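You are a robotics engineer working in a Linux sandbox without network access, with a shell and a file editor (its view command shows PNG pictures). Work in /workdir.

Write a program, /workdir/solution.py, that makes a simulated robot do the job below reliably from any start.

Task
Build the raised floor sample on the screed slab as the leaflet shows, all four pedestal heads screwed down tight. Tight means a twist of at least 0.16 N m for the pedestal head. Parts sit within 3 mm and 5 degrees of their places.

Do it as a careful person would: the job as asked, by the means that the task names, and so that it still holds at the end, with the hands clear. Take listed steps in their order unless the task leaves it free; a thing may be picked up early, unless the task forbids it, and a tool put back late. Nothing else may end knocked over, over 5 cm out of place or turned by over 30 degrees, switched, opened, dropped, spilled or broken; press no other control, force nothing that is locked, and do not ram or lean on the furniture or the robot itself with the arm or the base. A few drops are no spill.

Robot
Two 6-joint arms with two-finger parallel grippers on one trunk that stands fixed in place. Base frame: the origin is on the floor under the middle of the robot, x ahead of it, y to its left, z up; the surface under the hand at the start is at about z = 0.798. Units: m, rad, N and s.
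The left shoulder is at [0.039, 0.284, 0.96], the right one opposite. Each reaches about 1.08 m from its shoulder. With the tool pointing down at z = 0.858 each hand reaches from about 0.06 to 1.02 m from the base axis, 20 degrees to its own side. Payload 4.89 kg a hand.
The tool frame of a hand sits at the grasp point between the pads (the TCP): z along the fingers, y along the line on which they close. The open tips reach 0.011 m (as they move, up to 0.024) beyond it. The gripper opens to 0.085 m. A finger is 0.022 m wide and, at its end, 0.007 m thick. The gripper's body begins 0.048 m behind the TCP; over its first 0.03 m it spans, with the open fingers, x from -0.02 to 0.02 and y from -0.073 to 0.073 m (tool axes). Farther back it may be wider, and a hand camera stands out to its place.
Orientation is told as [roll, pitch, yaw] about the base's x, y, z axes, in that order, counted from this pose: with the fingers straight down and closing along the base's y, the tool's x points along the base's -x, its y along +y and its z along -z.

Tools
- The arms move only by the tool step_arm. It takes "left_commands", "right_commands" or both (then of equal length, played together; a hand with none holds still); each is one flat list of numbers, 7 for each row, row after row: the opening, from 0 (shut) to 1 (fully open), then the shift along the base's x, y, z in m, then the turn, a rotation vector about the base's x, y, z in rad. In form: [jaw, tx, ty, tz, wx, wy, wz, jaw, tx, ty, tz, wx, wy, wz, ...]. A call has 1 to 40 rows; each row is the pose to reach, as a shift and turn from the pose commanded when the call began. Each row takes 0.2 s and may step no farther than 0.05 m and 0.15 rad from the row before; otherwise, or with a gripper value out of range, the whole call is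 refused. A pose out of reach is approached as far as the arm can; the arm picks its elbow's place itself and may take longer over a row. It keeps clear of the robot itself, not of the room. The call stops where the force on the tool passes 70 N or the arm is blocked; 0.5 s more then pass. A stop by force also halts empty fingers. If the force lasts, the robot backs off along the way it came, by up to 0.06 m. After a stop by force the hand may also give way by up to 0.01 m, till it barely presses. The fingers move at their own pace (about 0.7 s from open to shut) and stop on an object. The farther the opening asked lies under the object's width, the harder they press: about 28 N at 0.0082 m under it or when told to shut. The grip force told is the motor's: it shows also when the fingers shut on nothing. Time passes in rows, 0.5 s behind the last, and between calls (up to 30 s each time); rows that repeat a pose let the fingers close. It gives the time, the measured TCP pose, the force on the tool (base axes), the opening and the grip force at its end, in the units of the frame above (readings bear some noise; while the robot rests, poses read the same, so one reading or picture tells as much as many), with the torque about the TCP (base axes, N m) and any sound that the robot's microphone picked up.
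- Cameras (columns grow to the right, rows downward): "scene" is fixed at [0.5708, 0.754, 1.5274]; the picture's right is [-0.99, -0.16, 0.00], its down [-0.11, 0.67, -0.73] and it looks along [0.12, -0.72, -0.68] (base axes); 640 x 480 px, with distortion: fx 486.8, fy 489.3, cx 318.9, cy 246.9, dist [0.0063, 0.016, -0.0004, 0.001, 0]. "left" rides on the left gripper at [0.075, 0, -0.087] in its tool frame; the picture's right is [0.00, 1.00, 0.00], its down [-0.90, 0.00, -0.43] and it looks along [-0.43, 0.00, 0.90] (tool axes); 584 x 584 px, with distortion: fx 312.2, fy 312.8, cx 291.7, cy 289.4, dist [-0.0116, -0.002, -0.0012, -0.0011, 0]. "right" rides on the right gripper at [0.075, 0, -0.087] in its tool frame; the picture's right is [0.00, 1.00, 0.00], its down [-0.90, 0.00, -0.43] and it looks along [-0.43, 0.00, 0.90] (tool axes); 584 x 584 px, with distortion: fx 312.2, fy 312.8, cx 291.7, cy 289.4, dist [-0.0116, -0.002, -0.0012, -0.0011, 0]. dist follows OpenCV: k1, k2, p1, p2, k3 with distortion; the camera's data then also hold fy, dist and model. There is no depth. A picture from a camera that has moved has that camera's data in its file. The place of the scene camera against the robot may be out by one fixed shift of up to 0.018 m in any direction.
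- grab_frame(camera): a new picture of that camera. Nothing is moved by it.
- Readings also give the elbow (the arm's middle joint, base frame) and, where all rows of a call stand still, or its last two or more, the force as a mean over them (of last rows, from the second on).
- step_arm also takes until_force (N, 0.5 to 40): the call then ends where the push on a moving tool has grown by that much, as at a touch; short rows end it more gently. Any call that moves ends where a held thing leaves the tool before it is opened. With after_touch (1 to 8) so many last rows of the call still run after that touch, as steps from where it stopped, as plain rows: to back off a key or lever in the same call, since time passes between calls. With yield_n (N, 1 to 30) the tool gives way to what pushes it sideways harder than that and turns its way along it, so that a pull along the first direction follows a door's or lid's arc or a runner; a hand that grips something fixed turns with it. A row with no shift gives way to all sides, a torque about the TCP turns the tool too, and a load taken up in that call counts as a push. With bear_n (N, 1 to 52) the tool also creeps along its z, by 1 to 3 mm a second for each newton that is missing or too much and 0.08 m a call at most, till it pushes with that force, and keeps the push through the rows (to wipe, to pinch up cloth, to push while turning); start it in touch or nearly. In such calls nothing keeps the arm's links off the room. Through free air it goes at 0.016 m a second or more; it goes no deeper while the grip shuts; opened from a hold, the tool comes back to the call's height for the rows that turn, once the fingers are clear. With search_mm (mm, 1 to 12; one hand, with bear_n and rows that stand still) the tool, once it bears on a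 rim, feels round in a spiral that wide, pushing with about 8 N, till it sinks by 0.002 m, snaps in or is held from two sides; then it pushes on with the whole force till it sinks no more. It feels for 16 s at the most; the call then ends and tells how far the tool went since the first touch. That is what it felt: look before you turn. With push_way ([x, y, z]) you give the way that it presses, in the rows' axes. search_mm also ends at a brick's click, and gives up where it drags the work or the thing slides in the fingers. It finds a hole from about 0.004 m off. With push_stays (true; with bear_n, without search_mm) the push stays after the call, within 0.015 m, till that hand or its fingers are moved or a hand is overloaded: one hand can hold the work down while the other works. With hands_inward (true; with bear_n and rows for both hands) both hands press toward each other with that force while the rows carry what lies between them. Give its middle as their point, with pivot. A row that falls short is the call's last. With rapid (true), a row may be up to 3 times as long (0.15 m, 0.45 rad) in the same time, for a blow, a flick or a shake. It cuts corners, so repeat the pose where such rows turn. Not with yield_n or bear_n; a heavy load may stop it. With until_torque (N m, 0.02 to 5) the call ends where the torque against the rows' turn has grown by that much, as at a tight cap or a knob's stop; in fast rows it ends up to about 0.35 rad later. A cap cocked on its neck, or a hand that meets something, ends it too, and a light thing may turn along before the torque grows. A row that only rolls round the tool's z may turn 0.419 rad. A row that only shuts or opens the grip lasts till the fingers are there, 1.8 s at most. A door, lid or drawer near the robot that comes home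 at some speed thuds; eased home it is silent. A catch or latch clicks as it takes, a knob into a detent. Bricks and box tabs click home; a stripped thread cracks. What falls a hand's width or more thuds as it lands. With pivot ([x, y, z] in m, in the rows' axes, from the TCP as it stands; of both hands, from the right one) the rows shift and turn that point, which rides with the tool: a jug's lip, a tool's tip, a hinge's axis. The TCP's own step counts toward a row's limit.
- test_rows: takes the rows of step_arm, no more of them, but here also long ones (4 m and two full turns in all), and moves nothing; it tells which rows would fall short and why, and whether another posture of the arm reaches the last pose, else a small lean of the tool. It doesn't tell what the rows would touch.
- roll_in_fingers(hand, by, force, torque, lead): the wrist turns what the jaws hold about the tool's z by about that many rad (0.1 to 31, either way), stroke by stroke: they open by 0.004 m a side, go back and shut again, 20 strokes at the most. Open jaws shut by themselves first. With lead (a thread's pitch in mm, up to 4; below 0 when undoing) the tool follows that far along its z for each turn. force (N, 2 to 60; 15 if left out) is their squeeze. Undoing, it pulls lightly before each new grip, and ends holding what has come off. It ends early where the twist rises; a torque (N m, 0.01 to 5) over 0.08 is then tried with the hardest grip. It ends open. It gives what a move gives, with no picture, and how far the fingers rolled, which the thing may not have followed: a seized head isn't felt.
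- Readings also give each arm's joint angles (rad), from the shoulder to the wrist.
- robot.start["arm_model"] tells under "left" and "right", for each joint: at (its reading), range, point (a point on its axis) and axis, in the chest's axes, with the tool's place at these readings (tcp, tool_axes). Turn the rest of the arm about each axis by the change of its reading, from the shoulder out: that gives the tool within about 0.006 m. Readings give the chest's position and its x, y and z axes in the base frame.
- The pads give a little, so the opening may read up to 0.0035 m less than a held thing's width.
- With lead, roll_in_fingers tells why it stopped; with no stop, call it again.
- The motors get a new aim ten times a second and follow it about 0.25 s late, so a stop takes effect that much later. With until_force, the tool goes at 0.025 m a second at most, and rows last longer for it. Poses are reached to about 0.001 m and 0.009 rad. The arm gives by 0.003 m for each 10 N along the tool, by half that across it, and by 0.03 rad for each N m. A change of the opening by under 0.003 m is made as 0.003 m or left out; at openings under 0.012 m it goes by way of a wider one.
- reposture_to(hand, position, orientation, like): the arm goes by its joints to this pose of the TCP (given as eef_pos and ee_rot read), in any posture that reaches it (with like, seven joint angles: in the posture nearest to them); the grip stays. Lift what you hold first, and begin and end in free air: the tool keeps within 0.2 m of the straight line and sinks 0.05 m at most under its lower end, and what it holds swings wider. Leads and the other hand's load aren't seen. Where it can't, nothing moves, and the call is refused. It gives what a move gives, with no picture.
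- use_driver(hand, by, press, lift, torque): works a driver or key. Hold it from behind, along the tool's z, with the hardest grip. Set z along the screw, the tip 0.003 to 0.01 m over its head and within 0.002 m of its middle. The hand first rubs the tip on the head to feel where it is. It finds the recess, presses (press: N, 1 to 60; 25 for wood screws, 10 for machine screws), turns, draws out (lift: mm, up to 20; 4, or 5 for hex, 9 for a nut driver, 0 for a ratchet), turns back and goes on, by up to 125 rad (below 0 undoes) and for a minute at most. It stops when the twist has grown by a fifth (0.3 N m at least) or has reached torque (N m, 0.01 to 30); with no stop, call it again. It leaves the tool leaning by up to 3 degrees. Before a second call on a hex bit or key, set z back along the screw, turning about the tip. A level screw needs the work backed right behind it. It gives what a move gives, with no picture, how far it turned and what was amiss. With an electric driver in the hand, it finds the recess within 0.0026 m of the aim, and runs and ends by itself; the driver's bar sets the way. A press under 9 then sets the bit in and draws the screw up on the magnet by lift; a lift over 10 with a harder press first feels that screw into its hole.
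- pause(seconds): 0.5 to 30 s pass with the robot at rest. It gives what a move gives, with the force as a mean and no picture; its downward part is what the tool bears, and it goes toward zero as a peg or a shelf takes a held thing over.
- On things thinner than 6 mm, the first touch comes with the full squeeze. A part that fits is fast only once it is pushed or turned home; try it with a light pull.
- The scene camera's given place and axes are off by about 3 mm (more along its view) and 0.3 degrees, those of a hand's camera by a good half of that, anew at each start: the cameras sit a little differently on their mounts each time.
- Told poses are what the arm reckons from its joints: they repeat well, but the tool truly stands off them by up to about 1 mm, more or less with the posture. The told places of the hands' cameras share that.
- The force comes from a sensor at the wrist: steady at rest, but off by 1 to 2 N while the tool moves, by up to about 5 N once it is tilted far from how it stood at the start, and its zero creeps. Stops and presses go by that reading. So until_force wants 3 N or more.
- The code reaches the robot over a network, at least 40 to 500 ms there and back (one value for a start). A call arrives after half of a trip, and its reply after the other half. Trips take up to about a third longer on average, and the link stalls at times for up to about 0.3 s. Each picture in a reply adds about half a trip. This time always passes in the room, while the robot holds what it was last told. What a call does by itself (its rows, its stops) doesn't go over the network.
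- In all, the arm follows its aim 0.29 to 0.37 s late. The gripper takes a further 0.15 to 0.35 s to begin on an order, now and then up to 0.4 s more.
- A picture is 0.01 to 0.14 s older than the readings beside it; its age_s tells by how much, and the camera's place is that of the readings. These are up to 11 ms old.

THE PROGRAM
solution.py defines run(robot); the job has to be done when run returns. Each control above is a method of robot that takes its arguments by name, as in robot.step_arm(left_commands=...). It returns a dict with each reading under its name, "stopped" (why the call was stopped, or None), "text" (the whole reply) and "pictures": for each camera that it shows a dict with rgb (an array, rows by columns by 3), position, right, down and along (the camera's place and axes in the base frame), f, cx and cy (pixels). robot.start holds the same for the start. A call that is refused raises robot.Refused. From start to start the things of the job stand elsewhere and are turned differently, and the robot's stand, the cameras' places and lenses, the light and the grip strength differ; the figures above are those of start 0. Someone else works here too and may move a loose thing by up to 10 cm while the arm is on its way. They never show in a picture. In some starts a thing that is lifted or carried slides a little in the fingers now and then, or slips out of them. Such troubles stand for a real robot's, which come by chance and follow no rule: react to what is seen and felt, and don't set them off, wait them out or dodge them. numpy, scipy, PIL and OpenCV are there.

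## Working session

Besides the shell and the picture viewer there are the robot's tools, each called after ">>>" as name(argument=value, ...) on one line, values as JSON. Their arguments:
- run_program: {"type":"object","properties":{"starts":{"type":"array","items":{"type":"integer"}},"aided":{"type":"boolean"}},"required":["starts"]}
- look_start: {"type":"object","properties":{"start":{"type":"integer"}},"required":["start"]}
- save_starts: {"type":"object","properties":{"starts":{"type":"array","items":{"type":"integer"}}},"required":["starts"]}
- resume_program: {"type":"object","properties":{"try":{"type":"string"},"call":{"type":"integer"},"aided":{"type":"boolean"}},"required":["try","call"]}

Start 0 reads:
clock: 0.0
left_eef_pos: [0.5176, 0.2146, 1.1372]
left_ee_rot: [0.0, 0.0, 0.0]
left_contact_force: [0.0, 0.0, 0.0]
left_moment: [0.0, 0.0, 0.0]
left_gripper_width: 0.0852
left_finger_force: 0.0
left_joint angles: [0.152, -0.019, 0.0, 1.606, 1.587, 1.571, 0.15]
left_elbow: [0.0511, 0.414, 1.3849]
right_eef_pos: [0.5533, -0.2206, 1.0625]
right_ee_rot: [0.0, 0.0, 0.0]
right_contact_force: [0.0, 0.0, 0.0]
right_moment: [0.0, 0.0, 0.0]
right_gripper_width: 0.0852
right_finger_force: 0.1
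right_joint angles: [0.129, 0.073, 0.0, 1.702, 1.775, 1.571, 0.129]
right_elbow: [0.0901, -0.4091, 1.3839]
chest position: [0.0, -0.0001, 0.9599]
chest axes: [[1.0, -0.0002, 0.0], [0.0002, 1.0, 0.0], [0.0, 0.0, 1.0]]
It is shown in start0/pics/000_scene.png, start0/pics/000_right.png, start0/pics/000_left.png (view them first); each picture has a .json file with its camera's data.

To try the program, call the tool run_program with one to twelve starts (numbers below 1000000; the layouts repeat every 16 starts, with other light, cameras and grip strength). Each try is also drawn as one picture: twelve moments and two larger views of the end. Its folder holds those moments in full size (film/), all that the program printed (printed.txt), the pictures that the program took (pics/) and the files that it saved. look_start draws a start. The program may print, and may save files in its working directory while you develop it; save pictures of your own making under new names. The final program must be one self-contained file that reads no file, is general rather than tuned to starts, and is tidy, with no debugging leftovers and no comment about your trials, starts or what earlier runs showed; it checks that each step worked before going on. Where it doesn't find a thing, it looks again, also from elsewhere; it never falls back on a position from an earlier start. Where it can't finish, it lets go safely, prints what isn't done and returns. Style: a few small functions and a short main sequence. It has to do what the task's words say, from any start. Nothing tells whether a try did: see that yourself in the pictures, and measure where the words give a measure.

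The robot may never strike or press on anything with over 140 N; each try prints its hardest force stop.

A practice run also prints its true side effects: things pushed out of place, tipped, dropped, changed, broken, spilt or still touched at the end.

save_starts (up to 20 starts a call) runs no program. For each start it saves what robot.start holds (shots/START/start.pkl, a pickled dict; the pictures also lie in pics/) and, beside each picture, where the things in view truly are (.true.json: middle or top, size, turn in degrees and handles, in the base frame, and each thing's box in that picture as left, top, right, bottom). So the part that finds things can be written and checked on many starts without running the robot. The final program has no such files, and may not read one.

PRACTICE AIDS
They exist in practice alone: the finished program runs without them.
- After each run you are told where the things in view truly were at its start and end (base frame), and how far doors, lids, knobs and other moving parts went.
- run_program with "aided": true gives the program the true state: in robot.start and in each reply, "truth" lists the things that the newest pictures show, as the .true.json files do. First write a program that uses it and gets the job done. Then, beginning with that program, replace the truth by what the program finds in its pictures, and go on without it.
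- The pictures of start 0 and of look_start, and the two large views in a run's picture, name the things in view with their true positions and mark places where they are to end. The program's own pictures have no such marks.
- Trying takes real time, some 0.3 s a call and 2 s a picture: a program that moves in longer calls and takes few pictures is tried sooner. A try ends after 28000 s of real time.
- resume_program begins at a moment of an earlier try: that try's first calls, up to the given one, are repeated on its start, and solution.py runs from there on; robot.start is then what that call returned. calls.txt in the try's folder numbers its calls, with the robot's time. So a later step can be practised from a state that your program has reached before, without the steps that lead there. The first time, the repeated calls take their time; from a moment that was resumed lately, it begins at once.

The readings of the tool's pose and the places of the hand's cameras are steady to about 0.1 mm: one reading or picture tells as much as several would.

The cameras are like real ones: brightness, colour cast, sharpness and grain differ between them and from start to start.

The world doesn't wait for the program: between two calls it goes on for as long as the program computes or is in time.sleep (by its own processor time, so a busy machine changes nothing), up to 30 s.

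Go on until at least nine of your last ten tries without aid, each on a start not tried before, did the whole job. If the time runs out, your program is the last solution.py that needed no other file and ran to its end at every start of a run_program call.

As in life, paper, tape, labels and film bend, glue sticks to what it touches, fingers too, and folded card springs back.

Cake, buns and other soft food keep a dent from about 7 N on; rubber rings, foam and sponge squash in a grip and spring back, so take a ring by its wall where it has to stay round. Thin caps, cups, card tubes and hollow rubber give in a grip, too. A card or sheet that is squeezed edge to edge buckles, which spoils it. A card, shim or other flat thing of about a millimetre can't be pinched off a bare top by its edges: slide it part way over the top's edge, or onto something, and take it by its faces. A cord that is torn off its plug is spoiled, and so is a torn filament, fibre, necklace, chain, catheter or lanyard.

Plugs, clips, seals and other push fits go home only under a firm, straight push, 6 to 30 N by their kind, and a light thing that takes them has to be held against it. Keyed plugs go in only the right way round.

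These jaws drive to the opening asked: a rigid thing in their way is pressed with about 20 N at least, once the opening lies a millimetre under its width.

```bash
cd /workdir; ls -laR . | head -50; cat start0/pics/*.json; nproc; free -g; python3 -V
```

```text
.:
total 16
drwxr-xr-x  4 agent agent 4096 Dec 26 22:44 .
drwxr-xr-x 22 root  root  4096 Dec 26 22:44 ..
drwxr-xr-x  2 agent agent 4096 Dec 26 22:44 pics
drwxr-xr-x  3 agent agent 4096 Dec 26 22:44 start0

./pics:
total 8
drwxr-xr-x 2 agent agent 4096 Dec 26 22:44 .
drwxr-xr-x 4 agent agent 4096 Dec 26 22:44 ..

./start0:
total 12
drwxr-xr-x 3 agent agent 4096 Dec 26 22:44 .
drwxr-xr-x 4 agent agent 4096 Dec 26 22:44 ..
drwxr-xr-x 2 agent agent 4096 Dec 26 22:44 pics

./start0/pics:
total 1328
drwxr-xr-x 2 agent agent   4096 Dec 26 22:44 .
drwxr-xr-x 3 agent agent   4096 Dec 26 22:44 ..
-rw-r--r-- 1 agent agent    273 Jan  1  1970 000_left.json
-rw-r--r-- 1 agent agent 400725 Jan  1  1970 000_left.png
-rw-r--r-- 1 agent agent    270 Jan  1  1970 000_right.json
-rw-r--r-- 1 agent agent 462028 Jan  1  1970 000_right.png
-rw-r--r-- 1 agent agent    273 Jan  1  1970 000_scene.json
-rw-r--r-- 1 agent agent 474240 Jan  1  1970 000_scene.png
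{"position": [0.4425, 0.215, 1.2237], "right": [0.0016, 1.0, 0.001], "down": [0.9022, -0.0018, 0.4312], "along": [0.4312, 0.0002, -0.9022], "f": 312.2, "cx": 291.7, "cy": 289.4, "fy": 312.8, "dist": [-0.0116, -0.002, -0.0012, -0.0011, 0], "model": "radial", "age_s": 0.035}{"position": [0.4782, -0.2198, 1.1494], "right": [0.001, 1.0, 0.0004], "down": [0.9023, -0.0011, 0.431], "along": [0.431, 0.0, -0.9023], "f": 312.2, "cx": 291.7, "cy": 289.4, "fy": 312.8, "dist": [-0.0116, -0.002, -0.0012, -0.0011, 0], "model": "radial", "age_s": 0.022}{"position": [0.5708, 0.754, 1.5274], "right": [-0.9875, -0.1575, 0.0], "down": [-0.1074, 0.673, -0.7318], "along": [0.1153, -0.7227, -0.6815], "f": 486.8, "cx": 318.9, "cy": 246.9, "fy": 489.3, "dist": [0.0063, 0.016, -0.0004, 0.001, 0], "model": "radial", "age_s": 0.037}2
               total        used        free      shared  buff/cache   available
Mem:               3           0           3           0           0           3
Swap:              0           0           0
Python 3.13.15
```

View /workdir/start0/pics/000_scene.png

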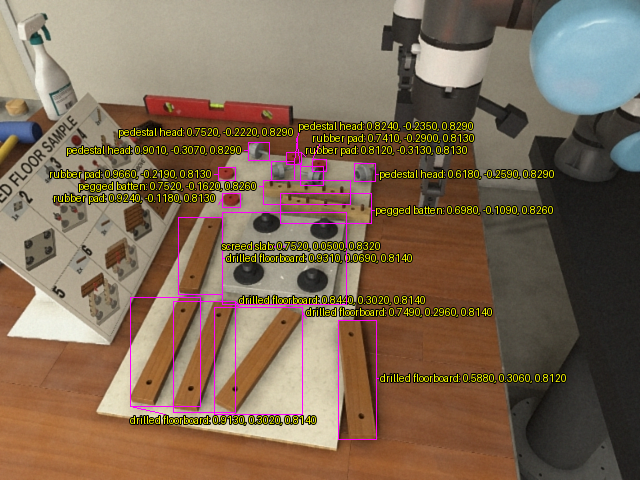

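View /workdir/start0/pics/000_left.png

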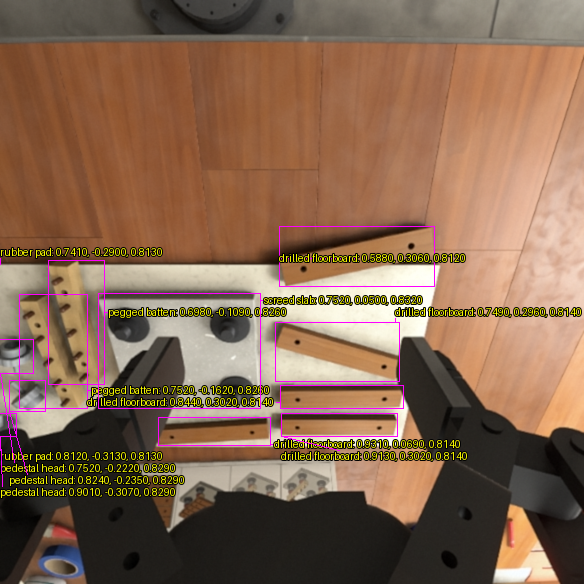

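View /workdir/start0/pics/000_right.png

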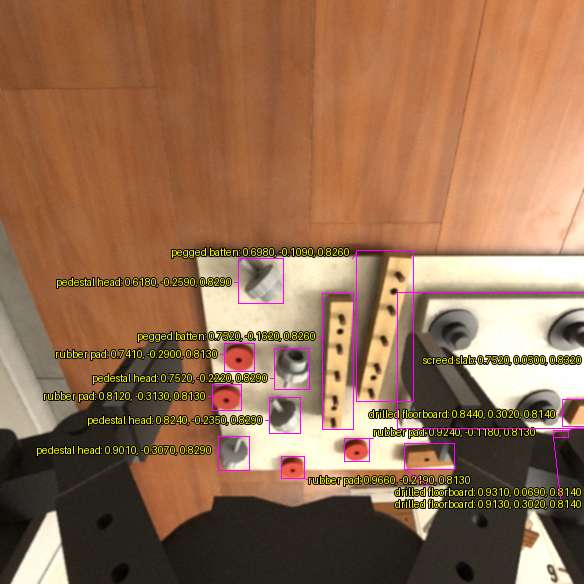

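>>> save_starts(starts=[0,1,2,3,4,5,6,7,8,9,10,11,12,13,14,15])

```text
shots/0: start.pkl, pics/000_scene.true.json, pics/000_right.true.json, pics/000_left.true.json
shots/1: start.pkl, pics/000_scene.true.json, pics/000_right.true.json, pics/000_left.true.json
shots/2: start.pkl, pics/000_scene.true.json, pics/000_right.true.json, pics/000_left.true.json
shots/3: start.pkl, pics/000_scene.true.json, pics/000_right.true.json, pics/000_left.true.json
shots/4: start.pkl, pics/000_scene.true.json, pics/000_right.true.json, pics/000_left.true.json
shots/5: start.pkl, pics/000_scene.true.json, pics/000_right.true.json, pics/000_left.true.json
shots/6: start.pkl, pics/000_scene.true.json, pics/000_right.true.json, pics/000_left.true.json
shots/7: start.pkl, pics/000_scene.true.json, pics/000_right.true.json, pics/000_left.true.json
shots/8: start.pkl, pics/000_scene.true.json, pics/000_right.true.json, pics/000_left.true.json
shots/9: start.pkl, pics/000_scene.true.json, pics/000_right.true.json, pics/000_left.true.json
shots/10: start.pkl, pics/000_scene.true.json, pics/000_right.true.json, pics/000_left.true.json
shots/11: start.pkl, pics/000_scene.true.json, pics/000_right.true.json, pics/000_left.true.json
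shots/12: start.pkl, pics/000_scene.true.json, pics/000_right.true.json, pics/000_left.true.json
shots/13: start.pkl, pics/000_scene.true.json, pics/000_right.true.json, pics/000_left.true.json
shots/14: start.pkl, pics/000_scene.true.json, pics/000_right.true.json, pics/000_left.true.json
shots/15: start.pkl, pics/000_scene.true.json, pics/000_right.true.json, pics/000_left.true.json
```

```bash
cd /workdir; ls -R shots/0; cat shots/0/pics/000_scene.true.json; echo; python3 -c "
import pickle
d=pickle.load(open('shots/0/start.pkl','rb'))
for k,v in d.items():
    if k=='pictures':
        for c,p in v.items(): print(c,{a:(b.shape if a=='rgb' else b) for a,b in p.items()})
    else: print(k,v)
"; pip list 2>/dev/null
```

```text
shots/0:
pics
start.pkl

shots/0/pics:
000_left.json
000_left.png
000_left.true.json
000_right.json
000_right.png
000_right.true.json
000_scene.json
000_scene.png
000_scene.true.json
{"time_s": 0.0, "things": [{"name": "rubber pad", "centre": [0.812, -0.313, 0.813], "size": [0.038, 0.038, 0.012], "yaw": 10.0, "tilt": 0, "foot_top_z": [0.807, 0.819], "box": [286, 152, 301, 164]}, {"name": "rubber pad", "centre": [0.741, -0.29, 0.813], "size": [0.038, 0.038, 0.012], "yaw": -57.0, "tilt": 0, "foot_top_z": [0.807, 0.819], "box": [312, 159, 326, 171]}, {"name": "rubber pad", "centre": [0.966, -0.219, 0.813], "size": [0.038, 0.038, 0.012], "yaw": -73.0, "tilt": 0, "foot_top_z": [0.807, 0.819], "box": [218, 167, 235, 180]}, {"name": "rubber pad", "centre": [0.924, -0.118, 0.813], "size": [0.038, 0.038, 0.012], "yaw": 140.0, "tilt": 0, "foot_top_z": [0.807, 0.819], "box": [222, 193, 240, 207]}, {"name": "pegged batten", "centre": [0.698, -0.109, 0.826], "size": [0.026, 0.206, 0.039], "yaw": 86.0, "tilt": 0, "foot_top_z": [0.807, 0.846], "box": [280, 193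, 371, 223]}, {"name": "pegged batten", "centre": [0.752, -0.162, 0.826], "size": [0.026, 0.206, 0.039], "yaw": -90.0, "tilt": 0, "foot_top_z": [0.807, 0.846], "box": [263, 180, 350, 204]}, {"name": "drilled floorboard", "centre": [0.588, 0.306, 0.812], "size": [0.21, 0.039, 0.015], "yaw": 102.0, "tilt": 9, "foot_top_z": [0.798, 0.826], "box": [338, 320, 376, 439]}, {"name": "drilled floorboard", "centre": [0.749, 0.296, 0.814], "size": [0.21, 0.039, 0.015], "yaw": -109.0, "tilt": 0, "foot_top_z": [0.807, 0.822], "box": [214, 307, 302, 414]}, {"name": "drilled floorboard", "centre": [0.931, 0.069, 0.814], "size": [0.21, 0.039, 0.015], "yaw": -85.0, "tilt": 0, "foot_top_z": [0.807, 0.822], "box": [178, 217, 222, 294]}, {"name": "drilled floorboard", "centre": [0.844, 0.302, 0.814], "size": [0.21, 0.039, 0.015], "yaw": -90.0, "tilt": 0, "foot_top_z": [0.807, 0.822], "box": [173, 301, 235, 412]}, {"name": "drilled floorboard", "centre": [0.913, 0.302, 0.814], "size": [0.21, 0.039, 0.015], "yaw": -91.0, "tilt": 0, "foot_top_z": [0.807, 0.822], "box": [130, 297, 200, 406]}, {"name": "pedestal head", "centre": [0.618, -0.259, 0.829], "size": [0.044, 0.044, 0.054], "yaw": 41.0, "tilt": 90, "foot_top_z": [0.807, 0.851], "box": [354, 163, 375, 181]}, {"name": "pedestal head", "centre": [0.752, -0.222, 0.829], "size": [0.044, 0.044, 0.054], "yaw": 168.0, "tilt": 90, "foot_top_z": [0.807, 0.851], "box": [300, 166, 323, 185]}, {"name": "pedestal head", "centre": [0.824, -0.235, 0.829], "size": [0.044, 0.044, 0.054], "yaw": 28.0, "tilt": 90, "foot_top_z": [0.807, 0.851], "box": [271, 161, 294, 180]}, {"name": "pedestal head", "centre": [0.901, -0.307, 0.829], "size": [0.044, 0.044, 0.054], "yaw": -20.0, "tilt": 90, "foot_top_z": [0.807, 0.851], "box": [248, 142, 269, 160]}, {"name":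 "screed slab", "centre": [0.752, 0.05, 0.832], "size": [0.224, 0.212, 0.05], "yaw": -90.0, "tilt": 0, "foot_top_z": [0.807, 0.857], "box": [222, 212, 346, 304]}]}
stopped None
text clock: 0.0
left_eef_pos: [0.5176, 0.2146, 1.1372]
left_ee_rot: [0.0, 0.0, 0.0]
left_contact_force: [0.0, 0.0, 0.0]
left_moment: [0.0, 0.0, 0.0]
left_gripper_width: 0.0852
left_finger_force: 0.0
left_joint angles: [0.152, -0.019, 0.0, 1.606, 1.587, 1.571, 0.15]
left_elbow: [0.0511, 0.414, 1.3849]
right_eef_pos: [0.5533, -0.2206, 1.0625]
right_ee_rot: [0.0, 0.0, 0.0]
right_contact_force: [0.0, 0.0, 0.0]
right_moment: [0.0, 0.0, 0.0]
right_gripper_width: 0.0852
right_finger_force: 0.1
right_joint angles: [0.129, 0.073, 0.0, 1.702, 1.775, 1.571, 0.129]
right_elbow: [0.0901, -0.4091, 1.3839]
chest position: [0.0, -0.0001, 0.9599]
chest axes: [[1.0, -0.0002, 0.0], [0.0002, 1.0, 0.0], [0.0, 0.0, 1.0]]
clock 0.0
left_eef_pos [0.5176, 0.2146, 1.1372]
left_ee_rot [0.0, 0.0, 0.0]
left_contact_force [0.0, 0.0, 0.0]
left_moment [0.0, 0.0, 0.0]
left_gripper_width 0.0852
left_finger_force 0.0
left_joint angles [0.152, -0.019, 0.0, 1.606, 1.587, 1.571, 0.15]
left_elbow [0.0511, 0.414, 1.3849]
right_eef_pos [0.5533, -0.2206, 1.0625]
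right_ee_rot [0.0, 0.0, 0.0]
right_contact_force [0.0, 0.0, 0.0]
right_moment [0.0, 0.0, 0.0]
right_gripper_width 0.0852
right_finger_force 0.1
right_joint angles [0.129, 0.073, 0.0, 1.702, 1.775, 1.571, 0.129]
right_elbow [0.0901, -0.4091, 1.3839]
chest position [0.0, -0.0001, 0.9599]
chest axes [[1.0, -0.0002, 0.0], [0.0002, 1.0, 0.0], [0.0, 0.0, 1.0]]
scene {'position': array([0.5708, 0.754 , 1.5274]), 'right': array([-0.9875, -0.1575,  0.    ]), 'down': array([-0.1074,  0.673 , -0.7318]), 'along': array([ 0.1153, -0.7227, -0.6815]), 'f': 486.8, 'cx': 318.9, 'cy': 246.9, 'fy': 489.3, 'dist': array([ 0.0063,  0.016 , -0.0004,  0.001 ,  0.    ]), 'model': 'radial', 'age_s': 0.037, 'rgb': (480, 640, 3)}
right {'position': array([ 0.4782, -0.2198,  1.1494]), 'right': array([1.e-03, 1.e+00, 4.e-04]), 'down': array([ 0.9023, -0.0011,  0.431 ]), 'along': array([ 0.431 ,  0.    , -0.9023]), 'f': 312.2, 'cx': 291.7, 'cy': 289.4, 'fy': 312.8, 'dist': array([-0.0116, -0.002 , -0.0012, -0.0011,  0.    ]), 'model': 'radial', 'age_s': 0.022, 'rgb': (584, 584, 3)}
left {'position': array([0.4425, 0.215 , 1.2237]), 'right': array([0.0016, 1.    , 0.001 ]), 'down': array([ 0.9022, -0.0018,  0.4312]), 'along': array([ 4.312e-01,  2.000e-04, -9.022e-01]), 'f': 312.2, 'cx': 291.7, 'cy': 289.4, 'fy': 312.8, 'dist': array([-0.0116, -0.002 , -0.0012, -0.0011,  0.    ]), 'model': 'radial', 'age_s': 0.035, 'rgb': (584, 584, 3)}
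arm_model {'left': {'at': [0.15132, -0.02007, 0.0, 1.6057, 1.58598, 1.57115, 0.1508], 'range': [[-2.96706, 2.96706], [-1.65806, 1.95477], [0.0, 0.0], [0.03491, 2.86234], [-1.15192, 4.76475], [-2.96706, 2.96706], [-3.05433, 3.05433]], 'point': [[0.06, 0.42, 0.0], [0.0392, 0.2836, 0.0], [0.0392, 0.2836, 0.0], [0.0505, 0.4144, 0.4249], [0.438, 0.3553, 0.4191], [0.4188, 0.2297, 0.4191], [0.5177, 0.2146, 0.3192]], 'axis': [[0.0, 0.0, -1.0], [0.1508, 0.9886, 0.0], [0.0, 0.0, 0.0], [0.1508, 0.9886, 0.0], [-0.1508, -0.9886, 0.0], [0.9886, -0.1508, 0.0004], [-0.0004, -0.0003, 1.0]], 'slides': [False, False, False, False, False, False, False], 'tcp': [0.5178, 0.2147, 0.1771], 'tool_axes': [[-1.0, 0.0006, -0.0004], [0.0006, 1.0, 0.0003], [0.0004, 0.0003, -1.0]]}, 'right': {'at': [0.12968, 0.07313, 0.0, 1.70117, 1.77483, 1.5708, 0.12985], 'range': [[-2.96706, 2.96706], [-1.65806, 1.95477], [0.0, 0.0], [0.03491, 2.86234], [-1.15192, 4.76475], [-2.96706, 2.96706], [-3.05433, 3.05433]], 'point': [[0.06, -0.42, 0.0], [0.0421, -0.2832, 0.0], [0.0421, -0.2832, 0.0], [0.0899, -0.409, 0.4239], [0.4706, -0.3594, 0.3446], [0.4541, -0.2334, 0.3446], [0.5533, -0.2205, 0.2447]], 'axis': [[0.0, 0.0, 1.0], [-0.1294, 0.9916, 0.0], [0.0, 0.0, 0.0], [-0.1294, 0.9916, 0.0], [0.1294, -0.9916, 0.0], [-0.9916, -0.1294, -0.0004], [0.0004, 0.0, -1.0]], 'slides': [False, False, False, False, False, False, False], 'tcp': [0.5534, -0.2205, 0.1026], 'tool_axes': [[-1.0, 0.0002, -0.0004], [0.0002, 1.0, 0.0], [0.0004, 0.0, -1.0]]}}
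```

View /workdir/shots/0/pics/000_scene.png

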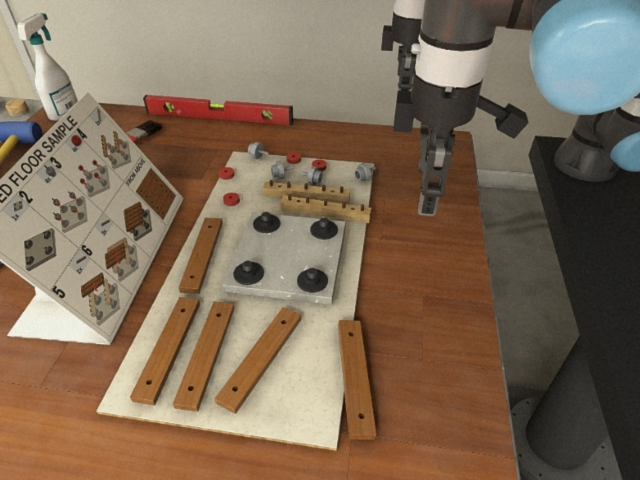

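```bash
cd /workdir; mkdir -p my; python3 -c "
from PIL import Image
for k in range(2):
    W=Image.new('RGB',(640*3,480*3))
    for i in range(8):
        W.paste(Image.open(f'shots/{k*8+i}/pics/000_scene.png'),((i%3)*640,(i//3)*480))
    W.save(f'my/scenes{k}.png')
"
python3 - <<'E'
import json
for s in range(16):
    d=json.load(open(f'shots/{s}/pics/000_scene.true.json'))
    print('---',s)
    for t in d['things']:
        print(t['name'][:9],t['centre'],t['size'],t['yaw'],t['tilt'],{k:v for k,v in t.items() if k not in('name','centre','size','yaw','tilt','foot_top_z','box')} or '')
E
```

```text
--- 0
rubber pa [0.812, -0.313, 0.813] [0.038, 0.038, 0.012] 10.0 0 
rubber pa [0.741, -0.29, 0.813] [0.038, 0.038, 0.012] -57.0 0 
rubber pa [0.966, -0.219, 0.813] [0.038, 0.038, 0.012] -73.0 0 
rubber pa [0.924, -0.118, 0.813] [0.038, 0.038, 0.012] 140.0 0 
pegged ba [0.698, -0.109, 0.826] [0.026, 0.206, 0.039] 86.0 0 
pegged ba [0.752, -0.162, 0.826] [0.026, 0.206, 0.039] -90.0 0 
drilled f [0.588, 0.306, 0.812] [0.21, 0.039, 0.015] 102.0 9 
drilled f [0.749, 0.296, 0.814] [0.21, 0.039, 0.015] -109.0 0 
drilled f [0.931, 0.069, 0.814] [0.21, 0.039, 0.015] -85.0 0 
drilled f [0.844, 0.302, 0.814] [0.21, 0.039, 0.015] -90.0 0 
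drilled f [0.913, 0.302, 0.814] [0.21, 0.039, 0.015] -91.0 0 
pedestal  [0.618, -0.259, 0.829] [0.044, 0.044, 0.054] 41.0 90 
pedestal  [0.752, -0.222, 0.829] [0.044, 0.044, 0.054] 168.0 90 
pedestal  [0.824, -0.235, 0.829] [0.044, 0.044, 0.054] 28.0 90 
pedestal  [0.901, -0.307, 0.829] [0.044, 0.044, 0.054] -20.0 90 
screed sl [0.752, 0.05, 0.832] [0.224, 0.212, 0.05] -90.0 0 
--- 1
rubber pa [0.59, -0.258, 0.809] [0.038, 0.038, 0.012] 111.0 18 
rubber pa [0.765, -0.337, 0.811] [0.038, 0.038, 0.012] 147.0 22 
rubber pa [0.591, -0.163, 0.81] [0.038, 0.038, 0.012] 32.0 19 
rubber pa [0.843, -0.285, 0.813] [0.038, 0.038, 0.012] -45.0 0 
pegged ba [0.752, -0.106, 0.826] [0.026, 0.206, 0.039] -90.0 0 
pegged ba [0.752, -0.162, 0.826] [0.026, 0.206, 0.039] -90.0 0 
drilled f [0.637, 0.302, 0.814] [0.21, 0.039, 0.015] -90.0 0 
drilled f [0.706, 0.302, 0.814] [0.21, 0.039, 0.015] -90.0 0 
drilled f [0.775, 0.302, 0.814] [0.21, 0.039, 0.015] -90.0 0 
drilled f [0.844, 0.302, 0.814] [0.21, 0.039, 0.015] -90.0 0 
drilled f [0.936, 0.369, 0.814] [0.21, 0.039, 0.015] 101.0 0 
pedestal  [0.704, -0.235, 0.829] [0.044, 0.044, 0.054] 25.0 90 
pedestal  [0.94, -0.194, 0.829] [0.044, 0.044, 0.054] 129.0 90 
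pedestal  [0.962, -0.269, 0.829] [0.044, 0.044, 0.054] -40.0 90 
pedestal  [0.958, 0.051, 0.829] [0.044, 0.044, 0.054] -102.0 90 
screed sl [0.752, 0.05, 0.832] [0.224, 0.212, 0.05] -90.0 0 
--- 2
rubber pa [0.633, -0.433, 0.812] [0.038, 0.038, 0.012] -46.0 28 
rubber pa [0.708, -0.415, 0.813] [0.038, 0.038, 0.012] -73.0 0 
rubber pa [0.942, -0.443, 0.809] [0.038, 0.038, 0.012] -128.0 18 
rubber pa [0.917, -0.199, 0.813] [0.038, 0.038, 0.012] -94.0 0 
pegged ba [0.752, -0.206, 0.826] [0.026, 0.206, 0.039] -90.0 0 
pegged ba [0.68, -0.257, 0.826] [0.026, 0.206, 0.039] -94.0 0 
drilled f [0.623, 0.216, 0.814] [0.21, 0.039, 0.015] 89.0 0 
drilled f [0.706, 0.202, 0.814] [0.21, 0.039, 0.015] -90.0 0 
drilled f [0.775, 0.202, 0.814] [0.21, 0.039, 0.015] -90.0 0 
drilled f [0.844, 0.202, 0.814] [0.21, 0.039, 0.015] -90.0 0 
drilled f [0.913, 0.202, 0.814] [0.21, 0.039, 0.015] -91.0 0 
pedestal  [0.777, -0.401, 0.829] [0.044, 0.044, 0.054] 93.0 90 
pedestal  [0.619, -0.317, 0.829] [0.044, 0.044, 0.054] -62.0 90 
pedestal  [0.946, -0.367, 0.829] [0.044, 0.044, 0.054] -53.0 90 
pedestal  [0.863, -0.357, 0.829] [0.044, 0.044, 0.054] -97.0 90 
screed sl [0.752, -0.05, 0.832] [0.224, 0.212, 0.05] -90.0 0 
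--- 3
rubber pa [0.495, -0.044, 0.811] [0.038, 0.038, 0.012] -41.0 22 
rubber pa [0.576, -0.209, 0.813] [0.038, 0.038, 0.012] -63.0 0 
rubber pa [0.64, -0.12, 0.813] [0.038, 0.038, 0.012] -176.0 0 
rubber pa [0.841, 0.081, 0.813] [0.038, 0.038, 0.012] 70.0 0 
pegged ba [0.652, -0.006, 0.826] [0.026, 0.206, 0.039] -90.0 0 
pegged ba [0.652, -0.062, 0.826] [0.026, 0.206, 0.039] -90.0 0 
drilled f [0.537, 0.402, 0.814] [0.21, 0.039, 0.015] -90.0 0 
drilled f [0.606, 0.402, 0.814] [0.21, 0.039, 0.015] -90.0 0 
drilled f [0.675, 0.402, 0.814] [0.21, 0.039, 0.015] -90.0 0 
drilled f [0.744, 0.402, 0.814] [0.21, 0.039, 0.015] -90.0 0 
drilled f [0.813, 0.402, 0.814] [0.21, 0.039, 0.015] -91.0 0 
pedestal  [0.858, -0.18, 0.829] [0.044, 0.044, 0.054] 150.0 90 
pedestal  [0.42, -0.192, 0.82] [0.044, 0.044, 0.054] -164.0 90 
pedestal  [0.702, -0.126, 0.834] [0.044, 0.044, 0.054] -90.0 0 
pedestal  [0.841, -0.091, 0.829] [0.044, 0.044, 0.054] 173.0 90 
screed sl [0.652, 0.15, 0.832] [0.224, 0.212, 0.05] -90.0 0 
--- 4
rubber pa [0.744, -0.351, 0.804] [0.038, 0.038, 0.012] -86.0 0 
rubber pa [0.848, -0.298, 0.813] [0.038, 0.038, 0.012] 36.0 0 
rubber pa [0.535, -0.348, 0.809] [0.038, 0.038, 0.012] -25.0 14 
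rubber pa [0.78, -0.274, 0.813] [0.038, 0.038, 0.012] -8.0 0 
pegged ba [0.841, 0.021, 0.826] [0.026, 0.206, 0.039] 171.0 0 
pegged ba [0.652, -0.162, 0.826] [0.026, 0.206, 0.039] -90.0 0 
drilled f [0.488, 0.0, 0.812] [0.21, 0.039, 0.015] -77.0 9 
drilled f [0.606, 0.302, 0.814] [0.21, 0.039, 0.015] -90.0 0 
drilled f [0.675, 0.302, 0.814] [0.21, 0.039, 0.015] -90.0 0 
drilled f [0.744, 0.302, 0.814] [0.21, 0.039, 0.015] -90.0 0 
drilled f [0.853, 0.391, 0.814] [0.21, 0.039, 0.015] -123.0 0 
pedestal  [0.501, -0.196, 0.829] [0.044, 0.044, 0.054] 3.0 90 
pedestal  [0.807, -0.184, 0.829] [0.044, 0.044, 0.054] -58.0 90 
pedestal  [0.702, -0.226, 0.834] [0.044, 0.044, 0.054] -90.0 0 
pedestal  [0.643, -0.317, 0.829] [0.044, 0.044, 0.054] 140.0 90 
screed sl [0.652, 0.05, 0.832] [0.224, 0.212, 0.05] -90.0 0 
--- 5
rubber pa [0.502, -0.349, 0.804] [0.038, 0.038, 0.012] 176.0 0 
rubber pa [0.719, -0.244, 0.813] [0.038, 0.038, 0.012] 78.0 0 
rubber pa [0.66, -0.323, 0.813] [0.038, 0.038, 0.012] 6.0 0 
rubber pa [0.774, 0.0, 0.813] [0.038, 0.038, 0.012] -76.0 0 
pegged ba [0.602, -0.106, 0.826] [0.026, 0.206, 0.039] -90.0 0 
pegged ba [0.602, -0.162, 0.826] [0.026, 0.206, 0.039] -90.0 0 
drilled f [0.487, 0.302, 0.814] [0.21, 0.039, 0.015] -90.0 0 
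drilled f [0.557, 0.385, 0.814] [0.21, 0.039, 0.015] -91.0 0 
drilled f [0.629, 0.353, 0.814] [0.21, 0.039, 0.015] 83.0 0 
drilled f [0.694, 0.302, 0.814] [0.21, 0.039, 0.015] -90.0 0 
drilled f [0.796, 0.364, 0.814] [0.21, 0.039, 0.015] -100.0 0 
pedestal  [0.452, 0.02, 0.829] [0.044, 0.044, 0.054] -13.0 90 
pedestal  [0.826, -0.238, 0.829] [0.044, 0.044, 0.054] 68.0 90 
pedestal  [0.764, -0.125, 0.829] [0.044, 0.044, 0.054] -79.0 90 
pedestal  [0.747, -0.343, 0.82] [0.044, 0.044, 0.054] -70.0 90 
screed sl [0.602, 0.05, 0.832] [0.224, 0.212, 0.05] -90.0 0 
--- 6
rubber pa [0.9, -0.386, 0.811] [0.038, 0.038, 0.012] 178.0 24 
rubber pa [0.872, -0.33, 0.813] [0.038, 0.038, 0.012] 95.0 0 
rubber pa [0.95, -0.128, 0.813] [0.038, 0.038, 0.012] 61.0 0 
rubber pa [0.926, -0.043, 0.813] [0.038, 0.038, 0.012] -107.0 0 
pegged ba [0.628, -0.336, 0.826] [0.026, 0.206, 0.039] 92.0 0 
pegged ba [0.752, -0.212, 0.826] [0.026, 0.206, 0.039] -90.0 0 
drilled f [0.617, 0.281, 0.814] [0.21, 0.039, 0.015] 72.0 0 
drilled f [0.706, 0.252, 0.814] [0.21, 0.039, 0.015] -90.0 0 
drilled f [0.775, 0.252, 0.814] [0.21, 0.039, 0.015] -90.0 0 
drilled f [0.844, 0.252, 0.814] [0.21, 0.039, 0.015] -90.0 0 
drilled f [0.917, 0.119, 0.814] [0.21, 0.039, 0.015] 85.0 0 
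pedestal  [0.973, -0.368, 0.829] [0.044, 0.044, 0.054] -153.0 90 
pedestal  [0.525, -0.14, 0.816] [0.044, 0.044, 0.054] 96.0 124 
pedestal  [0.49, -0.177, 0.82] [0.044, 0.044, 0.054] -35.0 90 
pedestal  [0.917, -0.271, 0.829] [0.044, 0.044, 0.054] 47.0 90 
screed sl [0.752, 0.0, 0.832] [0.224, 0.212, 0.05] -90.0 0 
--- 7
rubber pa [0.787, -0.207, 0.813] [0.038, 0.038, 0.012] 112.0 0 
rubber pa [0.685, -0.449, 0.804] [0.038, 0.038, 0.012] 84.0 0 
rubber pa [0.876, -0.201, 0.813] [0.038, 0.038, 0.012] 83.0 0 
rubber pa [1.022, -0.33, 0.813] [0.038, 0.038, 0.012] -39.0 0 
pegged ba [0.806, -0.322, 0.826] [0.026, 0.206, 0.039] -78.0 0 
pegged ba [0.802, -0.262, 0.826] [0.026, 0.206, 0.039] -90.0 0 
drilled f [0.649, 0.238, 0.814] [0.21, 0.039, 0.015] 105.0 11 
drilled f [0.756, 0.202, 0.814] [0.21, 0.039, 0.015] -90.0 0 
drilled f [0.825, 0.202, 0.814] [0.21, 0.039, 0.015] -90.0 0 
drilled f [0.894, 0.202, 0.814] [0.21, 0.039, 0.015] -90.0 0 
drilled f [0.996, 0.122, 0.814] [0.21, 0.039, 0.015] 90.0 0 
pedestal  [0.653, -0.327, 0.829] [0.044, 0.044, 0.054] -38.0 90 
pedestal  [0.795, -0.416, 0.829] [0.044, 0.044, 0.054] -107.0 90 
pedestal  [0.938, -0.529, 0.824] [0.044, 0.044, 0.054] 134.0 58 
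pedestal  [0.957, -0.292, 0.829] [0.044, 0.044, 0.054] -174.0 90 
screed sl [0.802, -0.05, 0.832] [0.224, 0.212, 0.05] -90.0 0 
--- 8
rubber pa [0.497, -0.227, 0.813] [0.038, 0.038, 0.012] 106.0 0 
rubber pa [0.735, -0.194, 0.813] [0.038, 0.038, 0.012] -10.0 0 
rubber pa [0.818, -0.158, 0.813] [0.038, 0.038, 0.012] -123.0 0 
rubber pa [0.805, -0.036, 0.813] [0.038, 0.038, 0.012] -5.0 0 
pegged ba [0.602, -0.006, 0.826] [0.026, 0.206, 0.039] -90.0 0 
pegged ba [0.624, -0.061, 0.826] [0.026, 0.206, 0.039] 89.0 0 
drilled f [0.469, 0.464, 0.814] [0.21, 0.039, 0.015] 102.0 0 
drilled f [0.556, 0.402, 0.814] [0.21, 0.039, 0.015] -90.0 0 
drilled f [0.614, 0.444, 0.814] [0.21, 0.039, 0.015] 93.0 0 
drilled f [0.697, 0.454, 0.814] [0.21, 0.039, 0.015] 95.0 0 
drilled f [0.782, 0.488, 0.814] [0.21, 0.039, 0.015] 83.0 0 
pedestal  [0.759, 0.059, 0.829] [0.044, 0.044, 0.054] -124.0 90 
pedestal  [0.577, -0.126, 0.834] [0.044, 0.044, 0.054] -90.0 0 
pedestal  [0.803, -0.327, 0.82] [0.044, 0.044, 0.054] 86.0 90 
pedestal  [0.75, 0.151, 0.829] [0.044, 0.044, 0.054] -4.0 90 
screed sl [0.602, 0.15, 0.832] [0.224, 0.212, 0.05] -90.0 0 
--- 9
rubber pa [0.603, -0.279, 0.813] [0.038, 0.038, 0.012] 108.0 0 
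rubber pa [0.679, -0.299, 0.804] [0.038, 0.038, 0.012] 46.0 0 
rubber pa [0.636, -0.206, 0.813] [0.038, 0.038, 0.012] -138.0 0 
rubber pa [0.921, -0.218, 0.813] [0.038, 0.038, 0.012] -130.0 0 
pegged ba [0.702, -0.056, 0.826] [0.026, 0.206, 0.039] -90.0 0 
pegged ba [0.702, -0.112, 0.826] [0.026, 0.206, 0.039] -90.0 0 
drilled f [0.539, 0.172, 0.812] [0.21, 0.039, 0.015] 83.0 11 
drilled f [0.656, 0.352, 0.814] [0.21, 0.039, 0.015] -90.0 0 
drilled f [0.725, 0.352, 0.814] [0.21, 0.039, 0.015] -90.0 0 
drilled f [0.794, 0.352, 0.814] [0.21, 0.039, 0.015] -90.0 0 
drilled f [0.863, 0.352, 0.814] [0.21, 0.039, 0.015] -91.0 0 
pedestal  [0.739, -0.183, 0.829] [0.044, 0.044, 0.054] -110.0 90 
pedestal  [0.837, -0.175, 0.829] [0.044, 0.044, 0.054] 43.0 90 
pedestal  [0.901, -0.097, 0.829] [0.044, 0.044, 0.054] 21.0 90 
pedestal  [0.872, 0.052, 0.829] [0.044, 0.044, 0.054] -51.0 90 
screed sl [0.702, 0.1, 0.832] [0.224, 0.212, 0.05] -90.0 0 
--- 10
rubber pa [0.596, -0.36, 0.813] [0.038, 0.038, 0.012] 178.0 0 
rubber pa [0.847, -0.224, 0.813] [0.038, 0.038, 0.012] 85.0 0 
rubber pa [0.78, -0.291, 0.813] [0.038, 0.038, 0.012] -2.0 0 
rubber pa [0.883, -0.387, 0.811] [0.038, 0.038, 0.012] 157.0 22 
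pegged ba [0.695, -0.193, 0.826] [0.026, 0.206, 0.039] -119.0 0 
pegged ba [0.907, 0.0, 0.826] [0.026, 0.206, 0.039] 179.0 0 
drilled f [0.542, 0.244, 0.811] [0.21, 0.039, 0.015] 89.0 18 
drilled f [0.616, 0.261, 0.814] [0.21, 0.039, 0.015] -98.0 0 
drilled f [0.736, 0.236, 0.814] [0.21, 0.039, 0.015] 91.0 0 
drilled f [0.794, 0.252, 0.814] [0.21, 0.039, 0.015] -90.0 0 
drilled f [0.863, 0.252, 0.814] [0.21, 0.039, 0.015] -91.0 0 
pedestal  [0.552, -0.121, 0.829] [0.044, 0.044, 0.054] 73.0 90 
pedestal  [0.423, -0.211, 0.816] [0.044, 0.044, 0.054] -15.0 124 
pedestal  [0.915, -0.273, 0.829] [0.044, 0.044, 0.054] 108.0 90 
pedestal  [0.861, -0.156, 0.829] [0.044, 0.044, 0.054] -78.0 90 
screed sl [0.702, 0.0, 0.832] [0.224, 0.212, 0.05] -90.0 0 
--- 11
rubber pa [0.792, -0.284, 0.813] [0.038, 0.038, 0.012] 77.0 0 
rubber pa [0.929, -0.322, 0.813] [0.038, 0.038, 0.012] -109.0 0 
rubber pa [0.922, -0.017, 0.813] [0.038, 0.038, 0.012] -14.0 0 
rubber pa [0.861, -0.3, 0.813] [0.038, 0.038, 0.012] -116.0 0 
pegged ba [0.752, -0.106, 0.826] [0.026, 0.206, 0.039] -90.0 0 
pegged ba [0.801, -0.165, 0.826] [0.026, 0.206, 0.039] 84.0 0 
drilled f [0.607, 0.193, 0.814] [0.21, 0.039, 0.015] -94.0 0 
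drilled f [0.706, 0.302, 0.814] [0.21, 0.039, 0.015] -90.0 0 
drilled f [0.775, 0.302, 0.814] [0.21, 0.039, 0.015] -90.0 0 
drilled f [0.844, 0.302, 0.814] [0.21, 0.039, 0.015] -90.0 0 
drilled f [0.949, 0.208, 0.814] [0.21, 0.039, 0.015] -84.0 0 
pedestal  [0.599, 0.049, 0.829] [0.044, 0.044, 0.054] -104.0 90 
pedestal  [0.959, -0.255, 0.829] [0.044, 0.044, 0.054] -138.0 90 
pedestal  [0.596, -0.166, 0.82] [0.044, 0.044, 0.054] -168.0 90 
pedestal  [0.953, -0.093, 0.829] [0.044, 0.044, 0.054] -146.0 90 
screed sl [0.752, 0.05, 0.832] [0.224, 0.212, 0.05] -90.0 0 
--- 12
rubber pa [0.517, -0.243, 0.813] [0.038, 0.038, 0.012] 0.0 0 
rubber pa [0.835, -0.065, 0.813] [0.038, 0.038, 0.012] 165.0 0 
rubber pa [0.871, -0.289, 0.81] [0.038, 0.038, 0.012] -114.0 20 
rubber pa [0.774, -0.199, 0.813] [0.038, 0.038, 0.012] 144.0 0 
pegged ba [0.652, -0.056, 0.826] [0.026, 0.206, 0.039] -90.0 0 
pegged ba [0.652, -0.112, 0.826] [0.026, 0.206, 0.039] -90.0 0 
drilled f [0.503, 0.396, 0.814] [0.21, 0.039, 0.015] -112.0 0 
drilled f [0.606, 0.352, 0.814] [0.21, 0.039, 0.015] -90.0 0 
drilled f [0.675, 0.352, 0.814] [0.21, 0.039, 0.015] -90.0 0 
drilled f [0.744, 0.352, 0.814] [0.21, 0.039, 0.015] -90.0 0 
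drilled f [0.813, 0.352, 0.814] [0.21, 0.039, 0.015] -91.0 0 
pedestal  [0.515, -0.18, 0.829] [0.044, 0.044, 0.054] 77.0 90 
pedestal  [0.815, 0.064, 0.829] [0.044, 0.044, 0.054] 96.0 90 
pedestal  [0.702, -0.176, 0.834] [0.044, 0.044, 0.054] -90.0 0 
pedestal  [0.844, -0.142, 0.829] [0.044, 0.044, 0.054] -70.0 90 
screed sl [0.652, 0.1, 0.832] [0.224, 0.212, 0.05] -90.0 0 
--- 13
rubber pa [0.65, -0.328, 0.812] [0.038, 0.038, 0.012] -20.0 26 
rubber pa [0.831, -0.309, 0.813] [0.038, 0.038, 0.012] -23.0 0 
rubber pa [0.637, -0.117, 0.809] [0.038, 0.038, 0.012] 135.0 16 
rubber pa [0.778, -0.228, 0.813] [0.038, 0.038, 0.012] -116.0 0 
pegged ba [0.802, -0.106, 0.826] [0.026, 0.206, 0.039] -90.0 0 
pegged ba [0.802, -0.162, 0.826] [0.026, 0.206, 0.039] -90.0 0 
drilled f [0.662, 0.327, 0.814] [0.21, 0.039, 0.015] -72.0 0 
drilled f [0.756, 0.302, 0.814] [0.21, 0.039, 0.015] -90.0 0 
drilled f [0.825, 0.302, 0.814] [0.21, 0.039, 0.015] -90.0 0 
drilled f [0.894, 0.302, 0.814] [0.21, 0.039, 0.015] -90.0 0 
drilled f [0.963, 0.302, 0.814] [0.21, 0.039, 0.015] -91.0 0 
pedestal  [0.663, -0.218, 0.829] [0.044, 0.044, 0.054] -27.0 90 
pedestal  [0.981, -0.131, 0.829] [0.044, 0.044, 0.054] 15.0 90 
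pedestal  [0.948, -0.35, 0.82] [0.044, 0.044, 0.054] -175.0 90 
pedestal  [0.932, -0.263, 0.829] [0.044, 0.044, 0.054] 100.0 90 
screed sl [0.802, 0.05, 0.832] [0.224, 0.212, 0.05] -90.0 0 
--- 14
rubber pa [0.542, -0.186, 0.81] [0.038, 0.038, 0.012] -33.0 19 
rubber pa [0.737, -0.374, 0.813] [0.038, 0.038, 0.012] 94.0 0 
rubber pa [0.849, -0.386, 0.811] [0.038, 0.038, 0.012] -19.0 24 
rubber pa [0.864, -0.157, 0.813] [0.038, 0.038, 0.012] -107.0 0 
pegged ba [0.702, -0.156, 0.826] [0.026, 0.206, 0.039] -90.0 0 
pegged ba [0.702, -0.212, 0.826] [0.026, 0.206, 0.039] -90.0 0 
drilled f [0.548, 0.26, 0.814] [0.21, 0.039, 0.015] -73.0 10 
drilled f [0.656, 0.252, 0.814] [0.21, 0.039, 0.015] -90.0 0 
drilled f [0.725, 0.252, 0.814] [0.21, 0.039, 0.015] -90.0 0 
drilled f [0.794, 0.252, 0.814] [0.21, 0.039, 0.015] -90.0 0 
drilled f [0.863, 0.252, 0.814] [0.21, 0.039, 0.015] -91.0 0 
pedestal  [0.486, -0.044, 0.823] [0.044, 0.044, 0.054] 173.0 63 
pedestal  [0.744, -0.295, 0.829] [0.044, 0.044, 0.054] 47.0 90 
pedestal  [0.599, -0.354, 0.829] [0.044, 0.044, 0.054] -144.0 90 
pedestal  [0.855, -0.093, 0.829] [0.044, 0.044, 0.054] 87.0 90 
screed sl [0.702, 0.0, 0.832] [0.224, 0.212, 0.05] -90.0 0 
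--- 15
rubber pa [0.801, -0.288, 0.813] [0.038, 0.038, 0.012] -11.0 0 
rubber pa [0.871, -0.269, 0.813] [0.038, 0.038, 0.012] -119.0 0 
rubber pa [0.738, -0.318, 0.813] [0.038, 0.038, 0.012] -121.0 0 
rubber pa [0.879, -0.06, 0.813] [0.038, 0.038, 0.012] 76.0 0 
pegged ba [0.652, -0.105, 0.826] [0.026, 0.206, 0.039] 94.0 0 
pegged ba [0.702, -0.162, 0.826] [0.026, 0.206, 0.039] -90.0 0 
drilled f [0.587, 0.302, 0.814] [0.21, 0.039, 0.015] -90.0 0 
drilled f [0.656, 0.302, 0.814] [0.21, 0.039, 0.015] -90.0 0 
drilled f [0.725, 0.302, 0.814] [0.21, 0.039, 0.015] -90.0 0 
drilled f [0.794, 0.302, 0.814] [0.21, 0.039, 0.015] -90.0 0 
drilled f [0.863, 0.302, 0.814] [0.21, 0.039, 0.015] -91.0 0 
pedestal  [0.881, -0.366, 0.815] [0.044, 0.044, 0.054] -93.0 123 
pedestal  [0.677, -0.226, 0.834] [0.044, 0.044, 0.054] -90.0 0 
pedestal  [0.752, -0.226, 0.834] [0.044, 0.044, 0.054] -90.0 0 
pedestal  [0.863, -0.152, 0.829] [0.044, 0.044, 0.054] -142.0 90 
screed sl [0.702, 0.05, 0.832] [0.224, 0.212, 0.05] -90.0 0 
```

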